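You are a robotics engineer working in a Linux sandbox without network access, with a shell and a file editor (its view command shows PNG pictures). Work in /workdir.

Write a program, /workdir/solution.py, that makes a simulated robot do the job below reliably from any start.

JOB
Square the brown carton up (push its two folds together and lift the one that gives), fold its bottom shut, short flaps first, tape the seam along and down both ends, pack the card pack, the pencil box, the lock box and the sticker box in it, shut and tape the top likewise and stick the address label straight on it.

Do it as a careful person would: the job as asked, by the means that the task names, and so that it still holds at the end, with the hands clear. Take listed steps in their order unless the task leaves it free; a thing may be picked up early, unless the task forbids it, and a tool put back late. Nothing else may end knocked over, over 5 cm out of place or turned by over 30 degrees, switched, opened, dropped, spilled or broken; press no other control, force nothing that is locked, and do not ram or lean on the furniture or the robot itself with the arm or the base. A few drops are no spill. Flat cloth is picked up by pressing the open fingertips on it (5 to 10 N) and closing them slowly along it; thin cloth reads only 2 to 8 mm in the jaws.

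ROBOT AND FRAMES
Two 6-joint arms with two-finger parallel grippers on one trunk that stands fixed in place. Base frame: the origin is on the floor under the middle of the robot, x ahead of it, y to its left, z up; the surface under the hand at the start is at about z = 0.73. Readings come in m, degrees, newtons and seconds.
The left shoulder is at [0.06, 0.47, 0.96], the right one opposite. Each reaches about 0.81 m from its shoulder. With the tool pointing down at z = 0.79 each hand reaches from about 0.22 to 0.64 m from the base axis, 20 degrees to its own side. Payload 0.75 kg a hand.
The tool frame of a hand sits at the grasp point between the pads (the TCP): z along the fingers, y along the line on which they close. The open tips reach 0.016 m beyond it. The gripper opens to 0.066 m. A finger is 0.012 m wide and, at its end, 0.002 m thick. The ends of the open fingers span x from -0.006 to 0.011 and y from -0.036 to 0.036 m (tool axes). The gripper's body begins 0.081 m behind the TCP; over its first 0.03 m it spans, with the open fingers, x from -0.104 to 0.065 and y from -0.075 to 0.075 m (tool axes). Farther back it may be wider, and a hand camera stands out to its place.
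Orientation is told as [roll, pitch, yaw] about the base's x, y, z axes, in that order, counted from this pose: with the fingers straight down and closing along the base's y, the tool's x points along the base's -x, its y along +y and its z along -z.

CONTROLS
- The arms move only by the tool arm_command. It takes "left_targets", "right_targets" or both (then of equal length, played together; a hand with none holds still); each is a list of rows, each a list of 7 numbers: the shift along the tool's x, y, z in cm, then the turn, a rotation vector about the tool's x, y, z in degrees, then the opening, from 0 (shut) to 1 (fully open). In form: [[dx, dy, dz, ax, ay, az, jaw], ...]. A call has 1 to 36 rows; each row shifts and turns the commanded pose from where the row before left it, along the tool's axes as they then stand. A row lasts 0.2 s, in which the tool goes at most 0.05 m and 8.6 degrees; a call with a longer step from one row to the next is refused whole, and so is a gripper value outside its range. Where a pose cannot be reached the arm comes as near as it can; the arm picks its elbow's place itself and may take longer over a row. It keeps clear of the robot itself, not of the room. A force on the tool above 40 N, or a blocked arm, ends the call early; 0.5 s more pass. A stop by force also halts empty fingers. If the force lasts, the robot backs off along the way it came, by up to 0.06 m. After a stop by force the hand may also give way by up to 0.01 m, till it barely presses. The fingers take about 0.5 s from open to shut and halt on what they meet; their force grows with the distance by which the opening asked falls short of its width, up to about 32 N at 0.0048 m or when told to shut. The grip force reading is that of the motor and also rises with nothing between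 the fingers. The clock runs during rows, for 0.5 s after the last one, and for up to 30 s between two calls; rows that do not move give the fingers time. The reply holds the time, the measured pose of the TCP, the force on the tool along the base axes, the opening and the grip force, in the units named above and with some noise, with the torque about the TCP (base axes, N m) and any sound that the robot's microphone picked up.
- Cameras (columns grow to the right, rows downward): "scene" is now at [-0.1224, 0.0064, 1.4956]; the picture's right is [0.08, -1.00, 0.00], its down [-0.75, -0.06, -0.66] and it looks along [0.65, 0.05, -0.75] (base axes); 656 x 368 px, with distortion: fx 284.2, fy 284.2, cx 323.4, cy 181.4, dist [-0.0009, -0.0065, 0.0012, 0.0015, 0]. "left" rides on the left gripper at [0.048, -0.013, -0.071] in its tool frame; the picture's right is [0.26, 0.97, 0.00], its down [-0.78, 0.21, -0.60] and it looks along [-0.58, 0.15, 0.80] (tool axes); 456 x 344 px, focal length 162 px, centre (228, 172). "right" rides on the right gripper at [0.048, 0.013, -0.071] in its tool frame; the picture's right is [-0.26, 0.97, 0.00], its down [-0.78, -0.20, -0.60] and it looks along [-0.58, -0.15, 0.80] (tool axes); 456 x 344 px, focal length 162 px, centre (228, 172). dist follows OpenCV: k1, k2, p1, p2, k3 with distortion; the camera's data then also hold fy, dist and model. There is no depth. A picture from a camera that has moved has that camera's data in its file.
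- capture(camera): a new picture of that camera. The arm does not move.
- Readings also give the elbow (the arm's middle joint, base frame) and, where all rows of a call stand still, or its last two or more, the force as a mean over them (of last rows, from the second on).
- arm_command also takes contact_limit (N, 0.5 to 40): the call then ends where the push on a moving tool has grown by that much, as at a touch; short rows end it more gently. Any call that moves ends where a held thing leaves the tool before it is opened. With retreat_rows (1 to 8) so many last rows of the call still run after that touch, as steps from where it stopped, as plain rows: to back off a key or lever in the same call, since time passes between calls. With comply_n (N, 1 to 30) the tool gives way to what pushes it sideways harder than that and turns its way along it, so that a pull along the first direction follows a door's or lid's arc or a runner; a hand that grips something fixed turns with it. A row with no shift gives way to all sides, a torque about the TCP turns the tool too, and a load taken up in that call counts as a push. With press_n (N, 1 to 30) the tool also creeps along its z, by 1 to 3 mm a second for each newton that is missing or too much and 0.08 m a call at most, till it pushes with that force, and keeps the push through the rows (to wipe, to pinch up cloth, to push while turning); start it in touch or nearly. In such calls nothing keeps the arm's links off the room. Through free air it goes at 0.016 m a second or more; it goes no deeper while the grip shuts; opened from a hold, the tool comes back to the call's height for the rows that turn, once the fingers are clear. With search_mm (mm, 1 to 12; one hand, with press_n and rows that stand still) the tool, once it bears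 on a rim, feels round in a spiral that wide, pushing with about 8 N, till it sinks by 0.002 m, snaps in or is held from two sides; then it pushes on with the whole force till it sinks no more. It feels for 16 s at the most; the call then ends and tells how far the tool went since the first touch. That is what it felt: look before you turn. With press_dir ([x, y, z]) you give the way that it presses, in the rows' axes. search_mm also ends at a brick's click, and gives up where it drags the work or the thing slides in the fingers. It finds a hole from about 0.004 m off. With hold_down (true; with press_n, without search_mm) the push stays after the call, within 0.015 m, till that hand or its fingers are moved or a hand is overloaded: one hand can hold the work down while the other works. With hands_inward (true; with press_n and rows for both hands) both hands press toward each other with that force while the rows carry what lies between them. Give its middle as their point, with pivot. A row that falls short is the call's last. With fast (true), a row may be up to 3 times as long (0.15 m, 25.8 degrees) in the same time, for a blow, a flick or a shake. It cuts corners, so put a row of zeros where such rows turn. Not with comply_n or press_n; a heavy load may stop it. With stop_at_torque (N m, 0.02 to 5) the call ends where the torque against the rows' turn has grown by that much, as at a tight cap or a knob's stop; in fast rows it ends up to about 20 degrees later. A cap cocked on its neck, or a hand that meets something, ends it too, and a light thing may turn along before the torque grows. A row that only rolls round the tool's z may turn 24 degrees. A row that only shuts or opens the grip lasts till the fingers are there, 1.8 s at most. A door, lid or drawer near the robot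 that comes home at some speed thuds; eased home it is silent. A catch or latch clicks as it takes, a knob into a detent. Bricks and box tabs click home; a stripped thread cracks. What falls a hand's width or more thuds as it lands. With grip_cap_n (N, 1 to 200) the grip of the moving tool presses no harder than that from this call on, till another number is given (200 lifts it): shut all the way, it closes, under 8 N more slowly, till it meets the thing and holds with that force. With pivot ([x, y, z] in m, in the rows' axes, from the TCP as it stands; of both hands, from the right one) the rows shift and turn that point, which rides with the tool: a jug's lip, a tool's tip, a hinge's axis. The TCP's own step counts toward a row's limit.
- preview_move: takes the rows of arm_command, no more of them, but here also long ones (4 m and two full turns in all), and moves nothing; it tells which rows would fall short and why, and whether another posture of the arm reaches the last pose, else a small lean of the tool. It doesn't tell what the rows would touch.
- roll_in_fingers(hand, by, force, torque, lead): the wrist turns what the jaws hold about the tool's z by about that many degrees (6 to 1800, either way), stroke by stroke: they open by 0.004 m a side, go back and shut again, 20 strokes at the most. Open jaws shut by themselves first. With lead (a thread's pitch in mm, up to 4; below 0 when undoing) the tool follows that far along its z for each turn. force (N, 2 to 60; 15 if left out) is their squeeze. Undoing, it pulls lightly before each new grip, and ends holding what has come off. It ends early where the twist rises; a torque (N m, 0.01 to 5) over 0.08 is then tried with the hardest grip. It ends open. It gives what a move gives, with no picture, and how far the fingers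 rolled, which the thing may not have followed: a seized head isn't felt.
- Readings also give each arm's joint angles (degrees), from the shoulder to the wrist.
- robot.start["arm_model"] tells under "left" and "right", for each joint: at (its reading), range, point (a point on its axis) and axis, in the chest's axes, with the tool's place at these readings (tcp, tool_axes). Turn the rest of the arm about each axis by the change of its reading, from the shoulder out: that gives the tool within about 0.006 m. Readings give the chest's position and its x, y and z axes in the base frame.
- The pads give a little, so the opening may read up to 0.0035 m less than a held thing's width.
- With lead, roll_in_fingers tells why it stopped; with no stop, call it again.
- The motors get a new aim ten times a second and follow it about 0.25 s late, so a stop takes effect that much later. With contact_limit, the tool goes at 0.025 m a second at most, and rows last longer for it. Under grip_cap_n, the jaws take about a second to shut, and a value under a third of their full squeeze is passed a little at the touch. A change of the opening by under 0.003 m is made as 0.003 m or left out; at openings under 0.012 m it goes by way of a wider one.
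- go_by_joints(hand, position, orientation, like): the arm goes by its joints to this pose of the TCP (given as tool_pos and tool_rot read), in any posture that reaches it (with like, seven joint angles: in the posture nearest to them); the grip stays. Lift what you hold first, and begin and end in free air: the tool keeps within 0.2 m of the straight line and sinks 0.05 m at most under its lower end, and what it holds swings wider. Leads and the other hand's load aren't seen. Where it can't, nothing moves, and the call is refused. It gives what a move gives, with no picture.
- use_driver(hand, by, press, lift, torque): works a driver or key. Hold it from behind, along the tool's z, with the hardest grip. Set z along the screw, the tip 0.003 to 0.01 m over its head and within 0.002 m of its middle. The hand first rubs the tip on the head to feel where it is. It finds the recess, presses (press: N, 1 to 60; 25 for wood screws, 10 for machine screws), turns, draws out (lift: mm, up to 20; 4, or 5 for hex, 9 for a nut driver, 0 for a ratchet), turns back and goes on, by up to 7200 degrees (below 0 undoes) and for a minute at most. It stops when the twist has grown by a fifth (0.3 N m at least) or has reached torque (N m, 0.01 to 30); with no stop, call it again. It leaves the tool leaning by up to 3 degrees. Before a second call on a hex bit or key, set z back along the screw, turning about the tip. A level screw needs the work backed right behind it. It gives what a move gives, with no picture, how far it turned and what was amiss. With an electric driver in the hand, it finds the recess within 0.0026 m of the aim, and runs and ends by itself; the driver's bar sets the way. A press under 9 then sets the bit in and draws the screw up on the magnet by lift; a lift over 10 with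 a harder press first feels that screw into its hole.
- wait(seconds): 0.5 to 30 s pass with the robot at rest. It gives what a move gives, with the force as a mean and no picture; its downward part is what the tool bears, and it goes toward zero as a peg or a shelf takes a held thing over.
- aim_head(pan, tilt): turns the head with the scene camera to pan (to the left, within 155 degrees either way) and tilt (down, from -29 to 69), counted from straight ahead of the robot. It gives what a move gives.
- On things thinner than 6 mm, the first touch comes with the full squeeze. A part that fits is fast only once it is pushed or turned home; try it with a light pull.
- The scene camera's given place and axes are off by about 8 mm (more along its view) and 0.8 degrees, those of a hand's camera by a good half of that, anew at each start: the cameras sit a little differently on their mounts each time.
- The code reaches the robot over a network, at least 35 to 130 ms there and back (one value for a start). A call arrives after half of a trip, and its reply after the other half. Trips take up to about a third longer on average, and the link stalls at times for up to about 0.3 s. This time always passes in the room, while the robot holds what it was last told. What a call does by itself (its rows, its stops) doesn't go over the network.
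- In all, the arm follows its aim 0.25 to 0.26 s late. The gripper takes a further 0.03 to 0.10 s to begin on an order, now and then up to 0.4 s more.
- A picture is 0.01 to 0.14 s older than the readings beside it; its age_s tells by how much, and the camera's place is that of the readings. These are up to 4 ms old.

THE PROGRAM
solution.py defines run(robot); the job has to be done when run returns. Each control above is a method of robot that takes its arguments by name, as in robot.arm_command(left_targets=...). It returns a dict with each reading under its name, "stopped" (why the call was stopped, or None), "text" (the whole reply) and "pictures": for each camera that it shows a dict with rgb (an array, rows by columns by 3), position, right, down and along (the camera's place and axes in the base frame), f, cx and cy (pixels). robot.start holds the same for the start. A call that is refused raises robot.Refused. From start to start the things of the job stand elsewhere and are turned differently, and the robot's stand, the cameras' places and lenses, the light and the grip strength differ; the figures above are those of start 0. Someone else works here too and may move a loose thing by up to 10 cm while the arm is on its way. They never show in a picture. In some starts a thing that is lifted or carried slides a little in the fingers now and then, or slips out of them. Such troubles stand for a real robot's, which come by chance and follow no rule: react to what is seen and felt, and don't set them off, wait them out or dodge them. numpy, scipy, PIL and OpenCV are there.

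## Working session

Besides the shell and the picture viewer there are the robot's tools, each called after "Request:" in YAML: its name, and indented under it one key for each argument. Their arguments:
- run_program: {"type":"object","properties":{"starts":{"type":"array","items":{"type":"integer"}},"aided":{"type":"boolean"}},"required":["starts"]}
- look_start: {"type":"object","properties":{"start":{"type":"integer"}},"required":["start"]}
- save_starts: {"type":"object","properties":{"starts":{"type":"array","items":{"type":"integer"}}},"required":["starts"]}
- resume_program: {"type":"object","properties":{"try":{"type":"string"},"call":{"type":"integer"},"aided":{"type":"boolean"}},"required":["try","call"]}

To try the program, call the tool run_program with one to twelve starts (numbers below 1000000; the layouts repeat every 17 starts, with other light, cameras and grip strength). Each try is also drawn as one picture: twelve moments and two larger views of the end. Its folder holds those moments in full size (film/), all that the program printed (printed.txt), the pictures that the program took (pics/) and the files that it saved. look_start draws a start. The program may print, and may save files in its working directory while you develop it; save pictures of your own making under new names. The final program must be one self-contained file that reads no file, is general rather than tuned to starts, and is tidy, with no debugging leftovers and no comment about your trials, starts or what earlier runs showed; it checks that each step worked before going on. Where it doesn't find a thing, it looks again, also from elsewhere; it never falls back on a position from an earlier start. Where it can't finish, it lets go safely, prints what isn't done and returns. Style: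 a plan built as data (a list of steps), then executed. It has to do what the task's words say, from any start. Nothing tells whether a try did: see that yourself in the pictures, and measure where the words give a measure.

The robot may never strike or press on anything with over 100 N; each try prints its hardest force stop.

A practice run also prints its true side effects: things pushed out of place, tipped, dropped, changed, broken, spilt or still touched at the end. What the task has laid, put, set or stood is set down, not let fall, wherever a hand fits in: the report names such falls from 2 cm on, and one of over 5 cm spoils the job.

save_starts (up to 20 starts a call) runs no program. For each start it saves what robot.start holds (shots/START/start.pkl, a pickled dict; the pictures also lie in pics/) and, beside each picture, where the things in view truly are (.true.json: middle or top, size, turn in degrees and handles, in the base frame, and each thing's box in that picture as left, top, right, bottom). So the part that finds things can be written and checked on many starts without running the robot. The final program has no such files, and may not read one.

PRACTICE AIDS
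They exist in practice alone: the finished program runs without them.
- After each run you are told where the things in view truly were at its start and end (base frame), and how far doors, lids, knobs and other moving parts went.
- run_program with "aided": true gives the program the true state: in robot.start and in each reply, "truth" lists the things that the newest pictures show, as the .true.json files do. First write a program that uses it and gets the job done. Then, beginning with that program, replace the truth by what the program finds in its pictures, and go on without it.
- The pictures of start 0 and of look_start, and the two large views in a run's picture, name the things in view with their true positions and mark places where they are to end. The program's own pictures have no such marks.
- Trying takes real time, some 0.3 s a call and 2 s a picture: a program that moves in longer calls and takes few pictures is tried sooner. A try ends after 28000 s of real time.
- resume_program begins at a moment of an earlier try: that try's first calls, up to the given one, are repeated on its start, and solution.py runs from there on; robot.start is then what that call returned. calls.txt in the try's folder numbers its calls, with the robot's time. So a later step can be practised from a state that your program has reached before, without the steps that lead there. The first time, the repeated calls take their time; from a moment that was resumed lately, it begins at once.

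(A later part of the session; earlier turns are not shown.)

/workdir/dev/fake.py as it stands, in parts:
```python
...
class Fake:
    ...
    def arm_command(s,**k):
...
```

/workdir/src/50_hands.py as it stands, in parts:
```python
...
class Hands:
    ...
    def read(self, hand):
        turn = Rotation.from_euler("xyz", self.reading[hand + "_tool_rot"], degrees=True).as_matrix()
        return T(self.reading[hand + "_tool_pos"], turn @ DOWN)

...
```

Request:
resume_program:
  try: "134_start90"
  call: 194
  aided: true

```text
start 90: the program ran to its end; ended at 385 s after 9 calls; force stops 0; side effects: parcel gun is still touched; parcel back is still touched; parcel back bottom is still touched; picture: runs/138_start90/film.png
truly, at the start (base frame, m): card pack middle [0.358, 0.052, 0.742], turned -109.0 degrees; brown carton inside top [0.397, -0.175, 0.808], turned -90.0 degrees; pencil box middle [0.478, 0.019, 0.739], turned 134.0 degrees; lock box middle [0.33, 0.179, 0.746], turned 126.0 degrees; sticker box middle [0.502, 0.18, 0.744], turned 69.0 degrees; address label middle [0.58, 0.06, 0.806], turned -90.0 degrees; brown carton left wall middle [0.437, -0.145, 0.738], turned to 2.0 degrees (shut 90.0, open 0.0); brown carton left bottom flap middle [0.357, -0.145, 0.738], turned to 0.0 degrees (shut 90.0, open 0.0); brown carton front bottom flap middle [0.353, -0.175, 0.732], turned to 0.0 degrees (shut 90.0, open 0.0); brown carton back wall middle [0.437, -0.325, 0.741], turned to 178.0 degrees (shut 90.0, open 0.0); brown carton back bottom flap middle [0.353, -0.325, 0.741], turned to 0.0 degrees (shut 90.0, open 0.0); brown carton left top flap middle [0.517, -0.145, 0.738], turned to 0.0 degrees (shut 90.0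, open 0.0); brown carton front top flap middle [0.521, -0.175, 0.732], turned to 0.0 degrees (shut 90.0, open 0.0); brown carton back top flap middle [0.521, -0.325, 0.741], turned to 0.0 degrees (shut 90.0, open 0.0); red tape gun middle [0.456, -0.576, 0.759], turned 10.0 degrees; label feeder middle [0.633, 0.06, 0.767], turned -90.0 degrees
truly, at the end (base frame, m): brown carton middle [0.329, -0.181, 0.851], turned -34.0 degrees; card pack middle [0.612, 0.231, 0.742], turned 0.0 degrees; brown carton inside top [0.371, -0.117, 0.891], turned -34.0 degrees; pencil box middle [0.416, 0.201, 0.739], turned 90.0 degrees; lock box middle [0.509, 0.263, 0.746], turned 0.0 degrees; sticker box middle [0.502, 0.18, 0.744], turned 69.0 degrees; address label middle [0.58, 0.06, 0.806], turned -90.0 degrees; brown carton left bottom flap middle [0.316, -0.082, 0.893], turned to 90.0 degrees (shut 90.0, open 0.0); brown carton front bottom flap middle [0.35, -0.149, 0.897], turned to 90.3 degrees (shut 90.0, open 0.0); brown carton back bottom flap middle [0.398, -0.088, 0.897], turned to 90.3 degrees (shut 90.0, open 0.0); red tape gun middle [0.381, -0.135, 1.055], turned -34.0 degrees; brown carton left wall middle [0.285, -0.059, 0.851], turned to 87.5 degrees (shut 90.0, open 0.0); brown carton back wall middle [0.419, -0.057, 0.851], turned to 92.5 degrees (shut 90.0, open 0.0); brown carton left top flap middle [0.285, -0.059, 0.771], turned to -0.1 degrees (shut 90.0, open 0.0); brown carton front top flap middle [0.33, -0.179, 0.768], turned to 3.4 degrees (shut 90.0, open 0.0); label feeder middle [0.633, 0.06, 0.767], turned -90.0 degrees
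truly, parts that move: brown carton left wall turns from 90 (shut) to 0 (open) degrees: 2 at the start, 2 to 87.5 on the way, 87.5 at the end; brown carton left bottom flap turns from 90 (shut) to 0 (open) degrees: 0 at the start, 0 to 90 on the way, 90 at the end; brown carton front bottom flap turns from 90 (shut) to 0 (open) degrees: 0 at the start, 0 to 90.3 on the way, 90.3 at the end; brown carton back wall turns from 90 (shut) to 0 (open) degrees: 178 at the start, 92.5 to 178 on the way, 92.5 at the end; brown carton back bottom flap turns from 90 (shut) to 0 (open) degrees: 0 at the start, 0 to 90.3 on the way, 90.3 at the end; brown carton left top flap turns from 90 (shut) to 0 (open) degrees: 0 at the start, -0.1 to 0 on the way, -0.1 at the end; brown carton front top flap turns from 90 (shut) to 0 (open) degrees: 0 at the start, 0 to 3.4 on the way, 3.4 at the end; brown carton back top flap turns from 90 (shut) to 0 (open) degrees: 0 at the start, 0 to 0 on the way, 0 at the end
{'t': 376.1, 'heard': None, 'right_tool_pos': [0.3315, -0.1008, 1.0764], 'right_tool_rot': [-42.0, -39.9, 83.9], 'right_joint angles': [66.0, -6.5, 0.0, 110.9, -51.6, 38.8, 28.8], 'right_moment': [-0.24, -0.39, 0.08]}
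[{'name': 'red tape gun', 'centre': [0.354, -0.124, 1.055], 'size': [0.307, 0.125, 0.058], 'yaw': -35.0, 'tilt': 89, 'foot_top_z': [0.893, 1.216], 'handles': [[0.298, -0.085, 1.121]]}]
[0, 0, 0] None [0.3315, -0.1008, 1.0764] [-0.24, -0.36, 0.09] 0.0218
[0, 0, -6] None [0.3321, -0.0989, 1.0763] [-0.54, -0.45, -0.12] 0.0218
[8, -5.5, 0] None [0.334, -0.0974, 1.0766] [-0.38, -0.35, -0.16] 0.0218
[8, -5.5, 0] None [0.3422, -0.1031, 1.0767] [-0.39, -0.31, -0.11] 0.0218
[0, 0, -6] None [0.3424, -0.103, 1.0755] [-0.5, -0.42, -0.06] 0.0218
[8, -5.5, 0] rip [0.3495, -0.1065, 1.0758] [-0.32, -0.56, -0.05] 0.0218
[8, -5.5, 0] rip [0.3577, -0.1122, 1.076] [-0.4, -0.52, -0.1] 0.0218
```

```bash
cd /workdir && cat > dev/t40.py <<'E'
import re,glob,sys,numpy as np,collections
pat=re.compile(r'#(\d+) ([FTN])(-?\d+) ask ([\d.]+) f (-?[\d.]+) g ([\d.]+) est (-?\d+),(-?\d+),(-?\d+)(.*)')
rows=[];passes=[]
for d in sorted(sum((glob.glob('/workdir/runs/'+g) for g in sys.argv[1:]),[])):
    try: txt=open(d+'/log.txt').read()
    except: continue
    for part in re.split(r'\n== ',txt):
        if '] tape the' not in part.split('\n')[0]: continue
        P=[(m[2],int(m[3]),float(m[4]),float(m[5]),float(m[6]),m[10].count('rip'),m[10].count('snap')) for m in pat.finditer(part)]
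        rows+=P; s=''
        last=None;st=[]
        for p in P:
            if (p[0],p[1])!=last: st.append([p[0],0,0,0,0])
            last=(p[0],p[1]); st[-1][1]+=1; st[-1][2]+=p[5]; st[-1][3]=p[2]; st[-1][4]=p[3]
        s=' '.join(f+':'+''.join(str(x[2]) if x[2] else '.' for x in st if x[0]==f) for f in 'FTN')
        miss=' '.join(f'{x[0]}({x[1]},{x[3]:.0f},{x[4]:.0f})' for x in st if not x[2] and x[0]=='T')
        T=[p for p in P if p[0]=='T' and p[5]]
        print(d.split('/')[-1],part.split('\n')[0][-6:],s,len(P),'top ask %.1f felt %.1f'%tuple(np.mean([p[2:4] for p in T],0)) if T else '',miss)
E
python3 dev/t40.py '129_*' '135_*' '128_*'
```

```text
128_start61 bottom F:1111 T:1.1111111111 N:1.1 25 top ask 3.5 felt 6.0 T(1,4,9)
128_start61 he top F:1111 T:1.1111111111 N:112 24 top ask 3.4 felt 6.6 T(1,4,10)
128_start64 bottom F:1111 T:1.1111111111 N:1.1 24 top ask 4.2 felt 5.8 T(1,6,9)
128_start64 he top F:1111 T:1.111111.111 N:1.1 25 top ask 3.8 felt 6.2 T(1,6,10) T(2,4,8)
128_start66 bottom F:1.11 T:1.1111111111 N:1.1 27 top ask 4.0 felt 6.1 T(1,5,9)
128_start66 he top F:1211 T:1.1111111111 N:1.2 24 top ask 3.9 felt 6.0 T(1,6,9)
128_start67 bottom F:1111 T:111111111111 N:11. 23 top ask 3.5 felt 6.4 
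128_start67 he top F:1211 T:1.1111111111 N:111 22 top ask 3.7 felt 6.2 T(1,5,9)
128_start68 bottom F:1111 T:1.1111111111 N:1.1 26 top ask 3.9 felt 5.4 T(2,5,12)
128_start68 he top F:1211 T:111111111111 N:1.1 26 top ask 3.9 felt 6.1 
128_start69 bottom F:1111 T:1.1111111111 N:1.1 27 top ask 4.0 felt 5.8 T(2,4,9)
128_start69 he top F: T: N: 0  
128_start69 he top F:. T: N: 2  
128_start69 he top F: T: N: 0  
128_start69 he top F: T: N: 0  
128_start70 bottom F:1..1 T:1.1111111111 N:1.1 26 top ask 3.8 felt 5.9 T(1,6,11)
128_start70 he top F:1211 T:1.1111111111 N:1.1 26 top ask 3.5 felt 5.9 T(2,5,13)
128_start71 bottom F:1111 T:1.1111111111 N:11. 25 top ask 4.1 felt 6.1 T(1,6,9)
128_start71 he top F:1121 T:1.1111111111 N:1.1 27 top ask 4.1 felt 5.8 T(3,6,10)
128_start73 bottom F:1111 T:111111111111 N:11. 24 top ask 4.3 felt 5.7 
128_start73 he top F:1211 T:111111111111 N:111 23 top ask 4.1 felt 5.6 
128_start74 bottom F:1111 T:..1111111111 N:1.1 26 top ask 4.6 felt 6.0 T(4,7,9) T(1,6,9)
128_start74 he top F:1211 T:1.1111111111 N:111 23 top ask 3.3 felt 7.8 T(1,4,10)
128_start75 bottom F:1.11 T:1.1111111111 N:1.1 26 top ask 3.4 felt 6.8 T(1,4,9)
128_start75 he top F:1211 T:1.1111111111 N:1.2 26 top ask 4.3 felt 5.8 T(1,6,9)
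129_start55 bottom F:1111 T:1.111.11.111 N:1.1 25 top ask 3.5 felt 7.3 T(1,5,10) T(1,4,8) T(1,3,8)
129_start55 he top F:1211 T:1.1111111111 N:112 24 top ask 3.8 felt 6.2 T(1,5,8)
129_start69 bottom F:1111 T:1.1111111111 N:1.1 25 top ask 3.7 felt 6.1 T(1,5,10)
129_start69 he top F:11.1 T:1.1111111111 N:111 26 top ask 4.4 felt 6.2 T(2,5,9)
129_start72 bottom F:1111 T:1.1111111111 N:11. 24 top ask 4.5 felt 5.9 T(1,6,8)
129_start72 he top F:1211 T:1.1111111111 N:111 22 top ask 4.3 felt 5.9 T(1,6,9)
129_start76 bottom F:1111 T:1.1111111111 N:1.1 26 top ask 4.7 felt 5.7 T(2,7,10)
129_start76 he top F:1211 T:1.11.1111111 N:1.1 28 top ask 4.0 felt 5.6 T(2,5,9) T(2,5,9)
129_start77 bottom F:1111 T:1.1111111111 N:111 25 top ask 4.1 felt 5.9 T(2,6,10)
129_start77 he top F:1211 T:1.1111111111 N:111 25 top ask 4.0 felt 5.8 T(2,6,11)
129_start79 bottom F:1111 T:1.1111111111 N:11. 24 top ask 4.3 felt 5.8 T(1,6,9)
129_start79 he top F:1111 T:1.1111111111 N:1.1 24 top ask 4.1 felt 5.9 T(1,6,9)
129_start80 bottom F:1111 T:1111111.1111 N:111 29 top ask 4.9 felt 6.2 T(3,6,8)
129_start80 he top F:1111 T:111111111111 N:1.2 25 top ask 4.5 felt 5.7 
129_start81 bottom F:1111 T:111111111111 N:1.1 25 top ask 4.1 felt 5.9 
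129_start81 he top F:1211 T:1.1111111111 N:1.1 24 top ask 3.3 felt 6.9 T(2,4,9)
129_start82 bottom F:1111 T:1.1111111111 N:11. 25 top ask 4.3 felt 6.0 T(1,5,10)
129_start82 he top F:1211 T:111111111111 N:111 26 top ask 4.3 felt 5.8 
129_start83 bottom F:1111 T:1.111.111111 N:11. 27 top ask 3.3 felt 6.7 T(2,4,12) T(1,4,8)
129_start83 he top F:1121 T:1.1111111111 N:1.1 26 top ask 3.8 felt 5.7 T(2,6,12)
129_start84 bottom F:1111 T:1.1111111111 N:1.1 26 top ask 3.8 felt 5.9 T(1,5,9)
129_start84 he top F:1221 T:111111111111 N:111 25 top ask 3.6 felt 6.1 
135_start85 bottom F:1111 T:1.1111111111 N:1.1 24 top ask 4.2 felt 6.0 T(1,6,9)
135_start85 he top F:1121 T:..111.111111 N:111 26 top ask 3.9 felt 6.3 T(4,7,11) T(2,4,8) T(2,5,8)
135_start86 bottom F:1111 T:1.1111111111 N:11. 26 top ask 5.2 felt 5.8 T(1,6,8)
135_start86 he top F:1211 T:1.1111111111 N:111 23 top ask 3.9 felt 6.0 T(2,5,11)
135_start90 bottom F:1111 T:111111111111 N:111 25 top ask 3.7 felt 6.2 
135_start90 he top F:112. T:1.1111111111 N:1.1 25 top ask 3.7 felt 6.0 T(1,6,10)
135_start91 bottom F:. T: N: 2  
135_start91 bottom F: T: N: 0  
135_start91 bottom F: T: N: 0  
135_start91 bottom F: T: N: 0  
135_start91 bottom F: T: N: 0  
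```

```bash
cd /workdir && cat > solution.py <<'E'
import numpy as np
def run(robot):
    s=robot.start
    from scipy.spatial.transform import Rotation
    R=Rotation.from_euler('xyz',s['right_tool_rot'],degrees=True).as_matrix()@np.diag([-1,1,-1])
    ex,ey=np.array([.559,.829,0]),np.array([.829,-.559,0])
    def go(x,y,z,n=3):
        d=R.T@(x*ex+y*ey+[0,0,z])/n/10
        r=robot.arm_command(right_targets=[[*d,0,0,0,0]]*n); T={t['name']:t for t in robot.capture(camera='scene')['truth']}
        c=(np.array(T['brown carton front bottom flap']['centre'])+T['brown carton back bottom flap']['centre'])/2 if 'brown carton back bottom flap' in T else np.array([.374,-.1185,.897])
        g=T['red tape gun']; o=(np.array(g['centre'])-c)*1000
        print((x,y,z),r.get('heard'),'lat %.1f along %.1f'%(o@ex,o@ey),g['tilt'],g['yaw'],'M %.2f'%(np.array(r['right_moment'])@ex))
    go(-4,0,-14); go(-3,12,0); go(-2,12,0); go(0,12,0); go(0,0,14); go(8,-12,0); go(6,-12,0);go(5,-12,0); go(4,-12,0); go(3,-8,0)
E
```

```text
(no output)
```

Request:
resume_program:
  try: "134_start90"
  call: 194
  aided: true

```text
start 90: the program ran to its end; ended at 390 s after 20 calls; force stops 0; side effects: parcel gun is still touched; parcel back is still touched; parcel back bottom is still touched; picture: runs/139_start90/film.png
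truly, at the start (base frame, m): card pack middle [0.358, 0.052, 0.742], turned -109.0 degrees; brown carton inside top [0.397, -0.175, 0.808], turned -90.0 degrees; pencil box middle [0.478, 0.019, 0.739], turned 134.0 degrees; lock box middle [0.33, 0.179, 0.746], turned 126.0 degrees; sticker box middle [0.502, 0.18, 0.744], turned 69.0 degrees; address label middle [0.58, 0.06, 0.806], turned -90.0 degrees; brown carton left wall middle [0.437, -0.145, 0.738], turned to 2.0 degrees (shut 90.0, open 0.0); brown carton left bottom flap middle [0.357, -0.145, 0.738], turned to 0.0 degrees (shut 90.0, open 0.0); brown carton front bottom flap middle [0.353, -0.175, 0.732], turned to 0.0 degrees (shut 90.0, open 0.0); brown carton back wall middle [0.437, -0.325, 0.741], turned to 178.0 degrees (shut 90.0, open 0.0); brown carton back bottom flap middle [0.353, -0.325, 0.741], turned to 0.0 degrees (shut 90.0, open 0.0); brown carton left top flap middle [0.517, -0.145, 0.738], turned to 0.0 degrees (shut 90.0, open 0.0); brown carton front top flap middle [0.521, -0.175, 0.732], turned to 0.0 degrees (shut 90.0, open 0.0); brown carton back top flap middle [0.521, -0.325, 0.741], turned to 0.0 degrees (shut 90.0, open 0.0); red tape gun middle [0.456, -0.576, 0.759], turned 10.0 degrees; label feeder middle [0.633, 0.06, 0.767], turned -90.0 degrees
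truly, at the end (base frame, m): brown carton middle [0.329, -0.181, 0.851], turned -34.0 degrees; card pack middle [0.612, 0.231, 0.742], turned 0.0 degrees; brown carton inside top [0.371, -0.117, 0.891], turned -34.0 degrees; pencil box middle [0.416, 0.201, 0.739], turned 90.0 degrees; lock box middle [0.509, 0.263, 0.746], turned 0.0 degrees; sticker box middle [0.502, 0.18, 0.744], turned 69.0 degrees; address label middle [0.58, 0.06, 0.806], turned -90.0 degrees; brown carton left bottom flap middle [0.316, -0.082, 0.893], turned to 90.0 degrees (shut 90.0, open 0.0); brown carton front bottom flap middle [0.35, -0.149, 0.897], turned to 90.2 degrees (shut 90.0, open 0.0); brown carton back bottom flap middle [0.398, -0.088, 0.897], turned to 90.3 degrees (shut 90.0, open 0.0); red tape gun middle [0.347, -0.101, 1.054], turned -36.0 degrees; brown carton left wall middle [0.285, -0.059, 0.851], turned to 87.5 degrees (shut 90.0, open 0.0); brown carton back wall middle [0.419, -0.057, 0.851], turned to 92.5 degrees (shut 90.0, open 0.0); brown carton left top flap middle [0.285, -0.059, 0.771], turned to -0.1 degrees (shut 90.0, open 0.0); brown carton front top flap middle [0.33, -0.179, 0.768], turned to 3.5 degrees (shut 90.0, open 0.0); label feeder middle [0.633, 0.06, 0.767], turned -90.0 degrees
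truly, parts that move: brown carton left wall turns from 90 (shut) to 0 (open) degrees: 2 at the start, 2 to 87.5 on the way, 87.5 at the end; brown carton left bottom flap turns from 90 (shut) to 0 (open) degrees: 0 at the start, 0 to 90 on the way, 90 at the end; brown carton front bottom flap turns from 90 (shut) to 0 (open) degrees: 0 at the start, 0 to 90.3 on the way, 90.2 at the end; brown carton back wall turns from 90 (shut) to 0 (open) degrees: 178 at the start, 92.5 to 178 on the way, 92.5 at the end; brown carton back bottom flap turns from 90 (shut) to 0 (open) degrees: 0 at the start, 0 to 90.3 on the way, 90.3 at the end; brown carton left top flap turns from 90 (shut) to 0 (open) degrees: 0 at the start, -0.1 to 0 on the way, -0.1 at the end; brown carton front top flap turns from 90 (shut) to 0 (open) degrees: 0 at the start, 0 to 3.5 on the way, 3.5 at the end; brown carton back top flap turns from 90 (shut) to 0 (open) degrees: 0 at the start, 0 to 0 on the way, 0 at the end
(-4, 0, -14) None lat -14.4 along -16.8 89 -34.0 M -0.77
(-3, 12, 0) None lat -16.0 along -12.1 89 -34.0 M -0.75
(-2, 12, 0) None lat -18.4 along 0.4 89 -34.0 M -0.71
(0, 12, 0) None lat -18.9 along 14.0 89 -34.0 M -0.72
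(0, 0, 14) None lat -22.0 along 14.8 90 -34.0 M -0.55
(8, -12, 0) None lat -18.7 along 12.6 89 -36.0 M -0.54
(6, -12, 0) None lat -12.6 along 0.1 89 -36.0 M -0.49
(5, -12, 0) rip lat -7.4 along -11.9 89 -36.0 M -0.47
(4, -12, 0) rip lat -4.2 along -24.9 89 -36.0 M -0.50
(3, -8, 0) rip lat -0.6 along -32.2 89 -36.0 M -0.51
```

```bash
cd /workdir; cat src/30_vision.py src/55_survey.py
```

```text
# ---------------------------------------------------------------- pictures and edge fitting

CELL = 0.004
GRID = np.stack(np.meshgrid(np.arange(0.17, 0.87, CELL), np.arange(-0.76, 0.6, CELL), TABLE, indexing="ij"), -1)[:, :, 0]
TABLE_MIDDLE = GRID[30:112:2, 45:260:2]
WOOD = np.array([0.0, 0.25, 0.27])
Colour = namedtuple("Colour", "hue width palest deepest darkest lightest", defaults=(9.0, -1.0, 9.0))


def camera_place(picture):
    axes = np.array([picture["right"], picture["down"], picture["along"]], float).T
    u, _, v = np.linalg.svd(axes)
    return T(picture["position"], u @ v)


class View:
    """A picture and where its camera stood; free marks what is not the robot, body what is neither wood nor card."""

    def __init__(self, picture, place):
        self.place, self.rgb = place, np.asarray(picture["rgb"])
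        self.focal = np.array([picture["f"], picture.get("fy", picture["f"])], float)
        self.centre = np.array([picture["cx"], picture["cy"]], float) - 0.5
        self.lens = np.array(picture.get("dist", np.zeros(5)), float)
        r, g, b = np.moveaxis(np.log(self.rgb.astype(np.float32) + 12), 2, 0)
        self.tones = np.dstack([(r + g + b) / 3, 1.5 * (r - g), 1.0 * (g - b)])
        soft = cv2.GaussianBlur(self.rgb, (0, 0), 1).astype(np.float32)
        top, low = soft.max(2), soft.min(2)
        robot = ((top < 100) & (top - low < 9 + 0.12 * top)).astype(np.uint8)
        robot = cv2.morphologyEx(robot, cv2.MORPH_OPEN, np.ones((5, 5), np.uint8))
        self.free = 1 - cv2.dilate(robot, np.ones((3, 3), np.uint8)).astype(np.float32)
        self.wood = self.wood_tones()
        self.body = np.clip(np.linalg.norm((self.tones - self.wood)[..., 1:], axis=2) / 0.1 - 1.1, 0, 1)

    def pixels(self, points, place=None):
        local = app(inv(self.place if place is None else place), points)
        x, y = np.moveaxis(local[..., :2] / np.maximum(local[..., 2:], 1e-3), -1, 0)
        k1, k2, p1, p2, k3 = self.lens
        r2 = np.minimum(x * x + y * y, 4)
        gain = 1 + r2 * (k1 + r2 * (k2 + r2 * k3))
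        bent = [x * gain + 2 * p1 * x * y + p2 * (r2 + 2 * x * x), y * gain + 2 * p2 * x * y + p1 * (r2 + 2 * y * y)]
        return np.stack(bent, -1) * self.focal + self.centre

    def on_level(self, pixels, height):
        """The points at this height that the pixels show."""
        matrix = np.array([[self.focal[0], 0, self.centre[0]], [0, self.focal[1], self.centre[1]], [0, 0, 1]])
        flat = cv2.undistortPoints(np.array(pixels, np.float64).reshape(-1, 1, 2), matrix, self.lens)[:, 0]
        rays = np.c_[flat, np.ones(len(flat))] @ self.place[:3, :3].T
        return self.place[:3, 3] + rays * ((height - self.place[2, 3]) / np.minimum(rays[:, 2:], -1e-3))

    def sample(self, image, pixels):
        grid = np.asarray(pixels, np.float32)
        flat = grid.reshape(-1, grid.shape[-2], 2)
        got = cv2.remap(image, flat, None, cv2.INTER_LINEAR, borderValue=0)
        return got.reshape(grid.shape[:-1] + image.shape[2:])

    def plan(self, image, height, grid=GRID):
        """The image as seen from above, if all in it lay at this height."""
        return self.sample(image, self.pixels(grid + (height - TABLE) * Z))

    def wood_tones(self):
        """The wood in the middle of the table is the measure of all colours."""
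        shown = self.plan(self.free, TABLE, TABLE_MIDDLE) > 0.9
        tones = self.plan(self.tones, TABLE, TABLE_MIDDLE)[shown] if shown.sum() > 200 else self.tones[self.free > 0]
        return np.median(tones, axis=0) if len(tones) else np.zeros(3, np.float32)

    def painted(self, colour):
        """1 where a pixel has this colour, else 0."""
        light, red, yellow = np.moveaxis(cv2.GaussianBlur(self.tones, (0, 0), 0.6) - self.wood + WOOD, 2, 0)
        depth, hue = np.hypot(red, yellow), np.degrees(np.arctan2(yellow, red))
        right = (np.abs(wrap(hue - colour.hue)) <= colour.width) & (depth >= colour.palest) & (depth < colour.deepest)
        return (right & (light > colour.darkest) & (light < colour.lightest)).astype(np.float32)

    @cached_property
    def smooth(self):
        """1 where the picture shows neither an edge nor the wood's grain."""
        light = gaussian_filter1d(self.tones[..., 0], 2, axis=1)
        grain = np.hypot(*(order ** 1.2 * gaussian_filter1d(light, 1.1, axis=0, order=order) for order in (1, 2)))
        wood = self.plan(grain, TABLE, TABLE_MIDDLE)[self.plan(self.free, TABLE, TABLE_MIDDLE) > 0.9]
        return (grain < 0.35 * np.median(wood)).astype(np.float32)

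    def share(self, image, faces):
        """The mean of an image over what is seen of these faces."""
        mask = np.zeros_like(self.free)
        for face in faces:
            cv2.fillConvexPoly(mask, self.pixels(face).clip(-2000, 2000).astype(np.int32), 1.0)
        return (mask * self.free * image).sum() / ((mask * self.free).sum() + 1)

    def uncover(self, points):
        """Tells that what is dark between these points is not the robot."""
        if (app(inv(self.place), points)[:, 2] > 0.03).all():
            hull = cv2.convexHull(self.pixels(points).clip(-2000, 2000).astype(np.int32))
            cv2.fillConvexPoly(self.free, hull, 1.0)
            cv2.polylines(self.free, [hull], True, 1.0, 9)

    def edge_strength(self, ends, inside, reach):
        """For each short line: how much of an edge or dark streak runs beside it, pixel by pixel, 0 to 1."""
        run = ends[:, 1] - ends[:, 0]
        normal = run[:, ::-1] * [-1, 1] / np.linalg.norm(run, axis=1, keepdims=True)
        along = ends[:, None, 0] + run[:, None] * np.linspace(0.05, 0.95, 10)[:, None]
        grid = along[:, :, None] + normal[:, None, None] * np.arange(-reach - 3, reach + 4)[:, None]
        tones = self.sample(self.tones, grid).mean(1)
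        step = gaussian_filter1d(tones, 1.1, axis=1, order=1) * 1.1
        streak = gaussian_filter1d(tones[..., 0], 1.1, axis=1, order=2).clip(0) * 1.5
        energy = np.sqrt((step ** 2).sum(2) + streak ** 2)
        entering = gaussian_filter1d(self.sample(self.body, grid).mean(1), 1.5, axis=1, order=1) * inside[:, None]
        likely = np.where(inside[:, None] == 0, 1, np.clip(entering * 7, 0, 1))
        energy = np.where(inside[:, None] == 0, energy, np.linalg.norm(step * [0.4, 1, 1], axis=2))
        hidden = maximum_filter1d(1 - self.sample(self.free, grid).mean(1), 5, axis=1) > 0.05
        return normal, (likely * energy / (energy + 0.014))[:, 3:-3], hidden[:, 3:-3]


def covered(eye, points, faces):
    """Which points lie behind one of the faces (parallelograms), seen from the eye."""
    if not len(faces):
        return np.zeros(len(points), bool)
    corner, u, v = faces[:, 0], faces[:, 1] - faces[:, 0], faces[:, 3] - faces[:, 0]
    normal = np.cross(u, v)
    rays = points - eye
    share = ((corner - eye) * normal).sum(1) / (rays @ normal.T + 1e-12)
    hit = eye + rays[:, None] * share[..., None] - corner
    area = (normal ** 2).sum(1)
    a, b = (hit * np.cross(v, normal)).sum(2) / area, (hit * np.cross(normal, u)).sum(2) / area
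    before = (1 - share) * np.linalg.norm(rays, axis=1)[:, None] > 0.005
    return (before & (share > 0) & (a > 0) & (a < 1) & (b > 0) & (b < 1)).any(1)


class Pieces:
    """The edges of a shape that a view should show, cut into short lines.

    An edge is its two ends and two more points. For the edge of a coloured body these lie on its two faces,
    and it counts only as part of the body's outline; for any other edge they repeat its ends.
    """

    def __init__(self, view, shape, place=None, length=14):
        self.view = view
        edges, faces = shape
        place = view.place if place is None else place
        spans = np.linalg.norm(np.diff(view.pixels(edges[:, :2], place), axis=1)[:, 0], axis=1)
        rays = edges - place[:3, 3]
        sides = np.sign(np.round((np.cross(rays[:, 0], rays[:, 1])[:, None] * rays[:, 2:]).sum(2), 9))
        counts = np.clip(np.minimum(spans / length, np.linalg.norm(edges[:, 1] - edges[:, 0], axis=1) / 0.018), 1, 12).astype(int)
        self.edge = np.repeat(np.arange(len(edges)), counts)
        self.share = np.concatenate([0.04 + 0.92 * (np.arange(n)[:, None] + [0, 1]) / n for n in counts])
        points = self.points(edges)
        ends = view.pixels(points, place)
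        height, width = view.free.shape
        keep = ((ends > 2) & (ends < [width - 3, height - 3])).all((1, 2))
        keep &= (sides[:, 0] == sides[:, 1])[self.edge]
        keep &= (app(inv(place), points)[..., 2] > 0.03).all(1) & (np.linalg.norm(ends[:, 1] - ends[:, 0], axis=1) > 4)
        keep &= ~covered(place[:3, 3], points.reshape(-1, 3), faces).reshape(-1, 2).any(1)
        self.edge, self.share, self.ends = self.edge[keep], self.share[keep], ends[keep]
        self.inside = sides[self.edge, 0]

    def points(self, edges):
        start, end = edges[self.edge, :1], edges[self.edge, 1:2]
        return start + (end - start) * self.share[..., None]

    def look(self, reach):
        self.normal, self.strength, self.hidden = self.view.edge_strength(self.ends, self.inside, reach)

    def shift(self, edges, place=None):
        """How far each piece has gone across itself, in pixels, when the edges lie like this."""
        middle = self.view.pixels(self.points(edges).mean(1), place)
        return ((middle - self.ends.mean(1)) * self.normal).sum(1)

    def nearest_edges(self):
        """Where the edge beside each piece lies, and how much to trust it."""
        self.look(4)
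        strength = np.where(self.hidden, 0, self.strength)
        peak = (strength[:, 1:-1] >= strength[:, :-2]) & (strength[:, 1:-1] >= strength[:, 2:])
        at = (strength[:, 1:-1] * peak * np.exp(-np.arange(-3, 4) ** 2 / 40)).argmax(1) + 1
        rows = np.arange(len(at))
        left, top, right = (self.strength[rows, at + k] for k in (-1, 0, 1))
        self.found = at - 4 + np.clip((right - left) / np.maximum(4 * top - 2 * left - 2 * right, 1e-6), -0.5, 0.5)
        self.trust = np.clip((top - 0.25) / 0.35, 0, 1) * peak[rows, at - 1] * ~self.hidden[rows, at]


class Fit:
    """Numbers that lay a shape's edges on the edges seen in the views."""

    def __init__(self, views, shape, guess, spread, places=None, start=None, rounds=3):
        self.views, self.shape = views, shape
        self.places = places or (lambda values: [view.place for view in views])
        self.guess, self.spread = np.array(guess, float), np.array(spread, float)
        self.values, self.score, self.seen, self.doubt = self.guess if start is None else start, 0.0, 0, self.spread
        for narrow in (1.0, 0.35) if start is None else ():
            self.search(narrow)
        for _ in range(rounds):
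            self.refine()

    def cut(self):
        shape = self.shape(self.values)
        return [(k, pieces) for k, place in enumerate(self.places(self.values))
                for pieces in [Pieces(self.views[k], shape, place)] if len(pieces.edge)]

    def slopes(self, parts):
        def shifts(values):
            edges, places = self.shape(values)[0], self.places(values)
            return np.concatenate([pieces.shift(edges, places[k]) for k, pieces in parts])

        here = shifts(self.values)
        return here, np.array([(shifts(self.values + step) - here) * 20 for step in np.diag(self.spread / 20)]).T

    def search(self, narrow):
        parts = self.cut()
        if not parts:
            return
        for _, pieces in parts:
            pieces.look(1)
        here, slopes = self.slopes(parts)
        reach = int(np.clip(2.5 * narrow * np.percentile(np.linalg.norm(slopes, axis=1), 85), 5, 70))
        for _, pieces in parts:
            pieces.look(reach)
        strength = np.concatenate([np.where(pieces.hidden, 0.4, pieces.strength) for _, pieces in parts])
        random = np.random.default_rng(0)
        rows, start = np.arange(len(here)), (self.values - self.guess) / self.spread
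        best, width = np.zeros((1, len(start))), narrow
        for blur in np.geomspace(max(reach / 10, 1), 0.7, 6):
            soft = gaussian_filter1d(maximum_filter1d(strength, 1 + 2 * int(blur / 1.5), axis=1), blur, axis=1)
            soft[:, [0, -1]] = 0.25
            tries = best[random.integers(len(best), size=3000)]
            tries = np.vstack([best, tries + random.normal(size=tries.shape) * width * (random.random(tries.shape) < 0.7)])
            at = np.clip(np.rint(tries @ slopes.T + here + reach), 0, 2 * reach).astype(int)
            merit = soft[rows, at].sum(1) - 0.25 * ((tries + start) ** 2).sum(1)
            best, width = tries[np.argsort(-merit)[:40]], width * 0.55
        self.values = self.values + best[0] * self.spread

    def refine(self):
        parts = self.parts = self.cut()
        if not parts:
            return
        for _, pieces in parts:
            pieces.nearest_edges()
        here, slopes = self.slopes(parts)
        wanted = np.concatenate([pieces.found for _, pieces in parts]) - here
        trust = np.concatenate([pieces.trust for _, pieces in parts])
        start, step = (self.values - self.guess) / self.spread, np.zeros(len(self.guess))
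        for _ in range(6):
            miss = wanted - slopes @ step
            weight = trust / (1 + (miss / 0.9) ** 2)
            normal = slopes.T @ (slopes * weight[:, None]) + np.eye(len(step))
            step = np.linalg.solve(normal, slopes.T @ (weight * wanted) - start)
        self.values = self.values + step * self.spread
        self.doubt = np.sqrt(np.diag(np.linalg.inv(normal))) * self.spread
        shown = ~np.concatenate([pieces.hidden[:, 4] for _, pieces in parts])
        self.seen = int(shown.sum())
        self.score = float((trust * np.exp(-(miss / 1.6) ** 2)).sum() / (self.seen + 2))


# ---------------------------------------------------------------- tuning the arms and cameras to the things

SURVEY = {
    "left": [[24, 35, 78, 44, 73, -144], [65, 3, 101, -18, 59, -38], [51, 0, 144, 159, 20, -13],
             [40, 46, 41, 23, 99, 10], [13, 30, 98, 66, 69, 91], [64, 1, 114, -19, 29, 163]],
    "right": [[35, 44, 52, 12, 91, -117], [16, 25, 99, 45, 69, -59], [40, -3, 148, 131, 19, -16],
              [67, -2, 112, -30, 58, -57], [55, 6, 103, -6, 54, 58], [6, 30, 94, 53, 77, 104]],
}
OFFSET_SPREAD = [1.0, 1.4, 1.4, 3.0, 2.5, 3.0]
MOUNT_SPREAD = [0.0025] * 3 + [0.35] * 3
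SCENE_SPREAD = [0.006] * 3 + [0.8] * 3


def tune(hands, views, spots):
    """Sets the joints' offsets and the cameras' errors, and gives the things' true spots, that explain all views at once."""
    names, cameras = list(spots), ["scene", *SIDE]
    all_of = lambda places: joined([shape_of(name, spot) for name, spot in zip(names, places)])
    rough = np.array([spots[name] for name in names])
    offsets, shifts = {}, []
    for hand in SIDE:
        own = [view for view in views if view.name == hand]
        moved = lambda shift: rough + shift + np.radians(shift[2]) * (rough - rough.mean(0)) @ np.array([[0, 1, 0], [-1, 0, 0], [0, 0, 0]])
        fits = [Fit(own, lambda values: all_of(moved(values[6:])), [0] * 6 + start, OFFSET_SPREAD + [0.012, 0.012, 0.8],
                    lambda values: [hands.camera(hand, view.told, np.zeros(6), values[:6]) for view in own])
                for start in ([0, 0, 0], [0.012, 0, 0], [-0.012, 0, 0])]
        best = max(fits, key=lambda fit: fit.score)
        offsets[hand] = best.values[:6]
        shifts.append(moved(best.values[6:]))
    placed = np.mean(shifts, axis=0)
    scene = [view for view in views if view.name == "scene"]
    error = Fit(scene, lambda values: all_of(placed), np.zeros(6), SCENE_SPREAD, lambda values: [nudged(view.told, values) for view in scene]).values

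    def places(values):
        errors, turns = dict(zip(cameras, values[:18].reshape(3, 6))), dict(zip(SIDE, values[18:30].reshape(2, 6)))
        return [hands.camera(view.name, view.told, errors[view.name], turns.get(view.name)) for view in views]

    spread = SCENE_SPREAD + MOUNT_SPREAD * 2 + OFFSET_SPREAD * 2 + [0.02, 0.02, 10] * len(names)
    fit = Fit(views, lambda values: all_of(values[30:].reshape(-1, 3)), np.r_[np.zeros(30), placed.ravel()], spread, places,
              start=np.r_[error, np.zeros(12), offsets["left"], offsets["right"], placed.ravel()], rounds=5)
    if fit.score < 0.55:
        raise Trouble("the pictures of the three cameras do not agree")
    hands.camera_error = dict(zip(cameras, fit.values[:18].reshape(3, 6)))
    hands.offsets = dict(zip(SIDE, fit.values[18:30].reshape(2, 6)))
    hands.aim = {hand: hands.at(hand) for hand in SIDE}
    for view in views:
        view.place = hands.camera(view.name, view.told)
    return dict(zip(names, fit.values[30:].reshape(-1, 3)))
```

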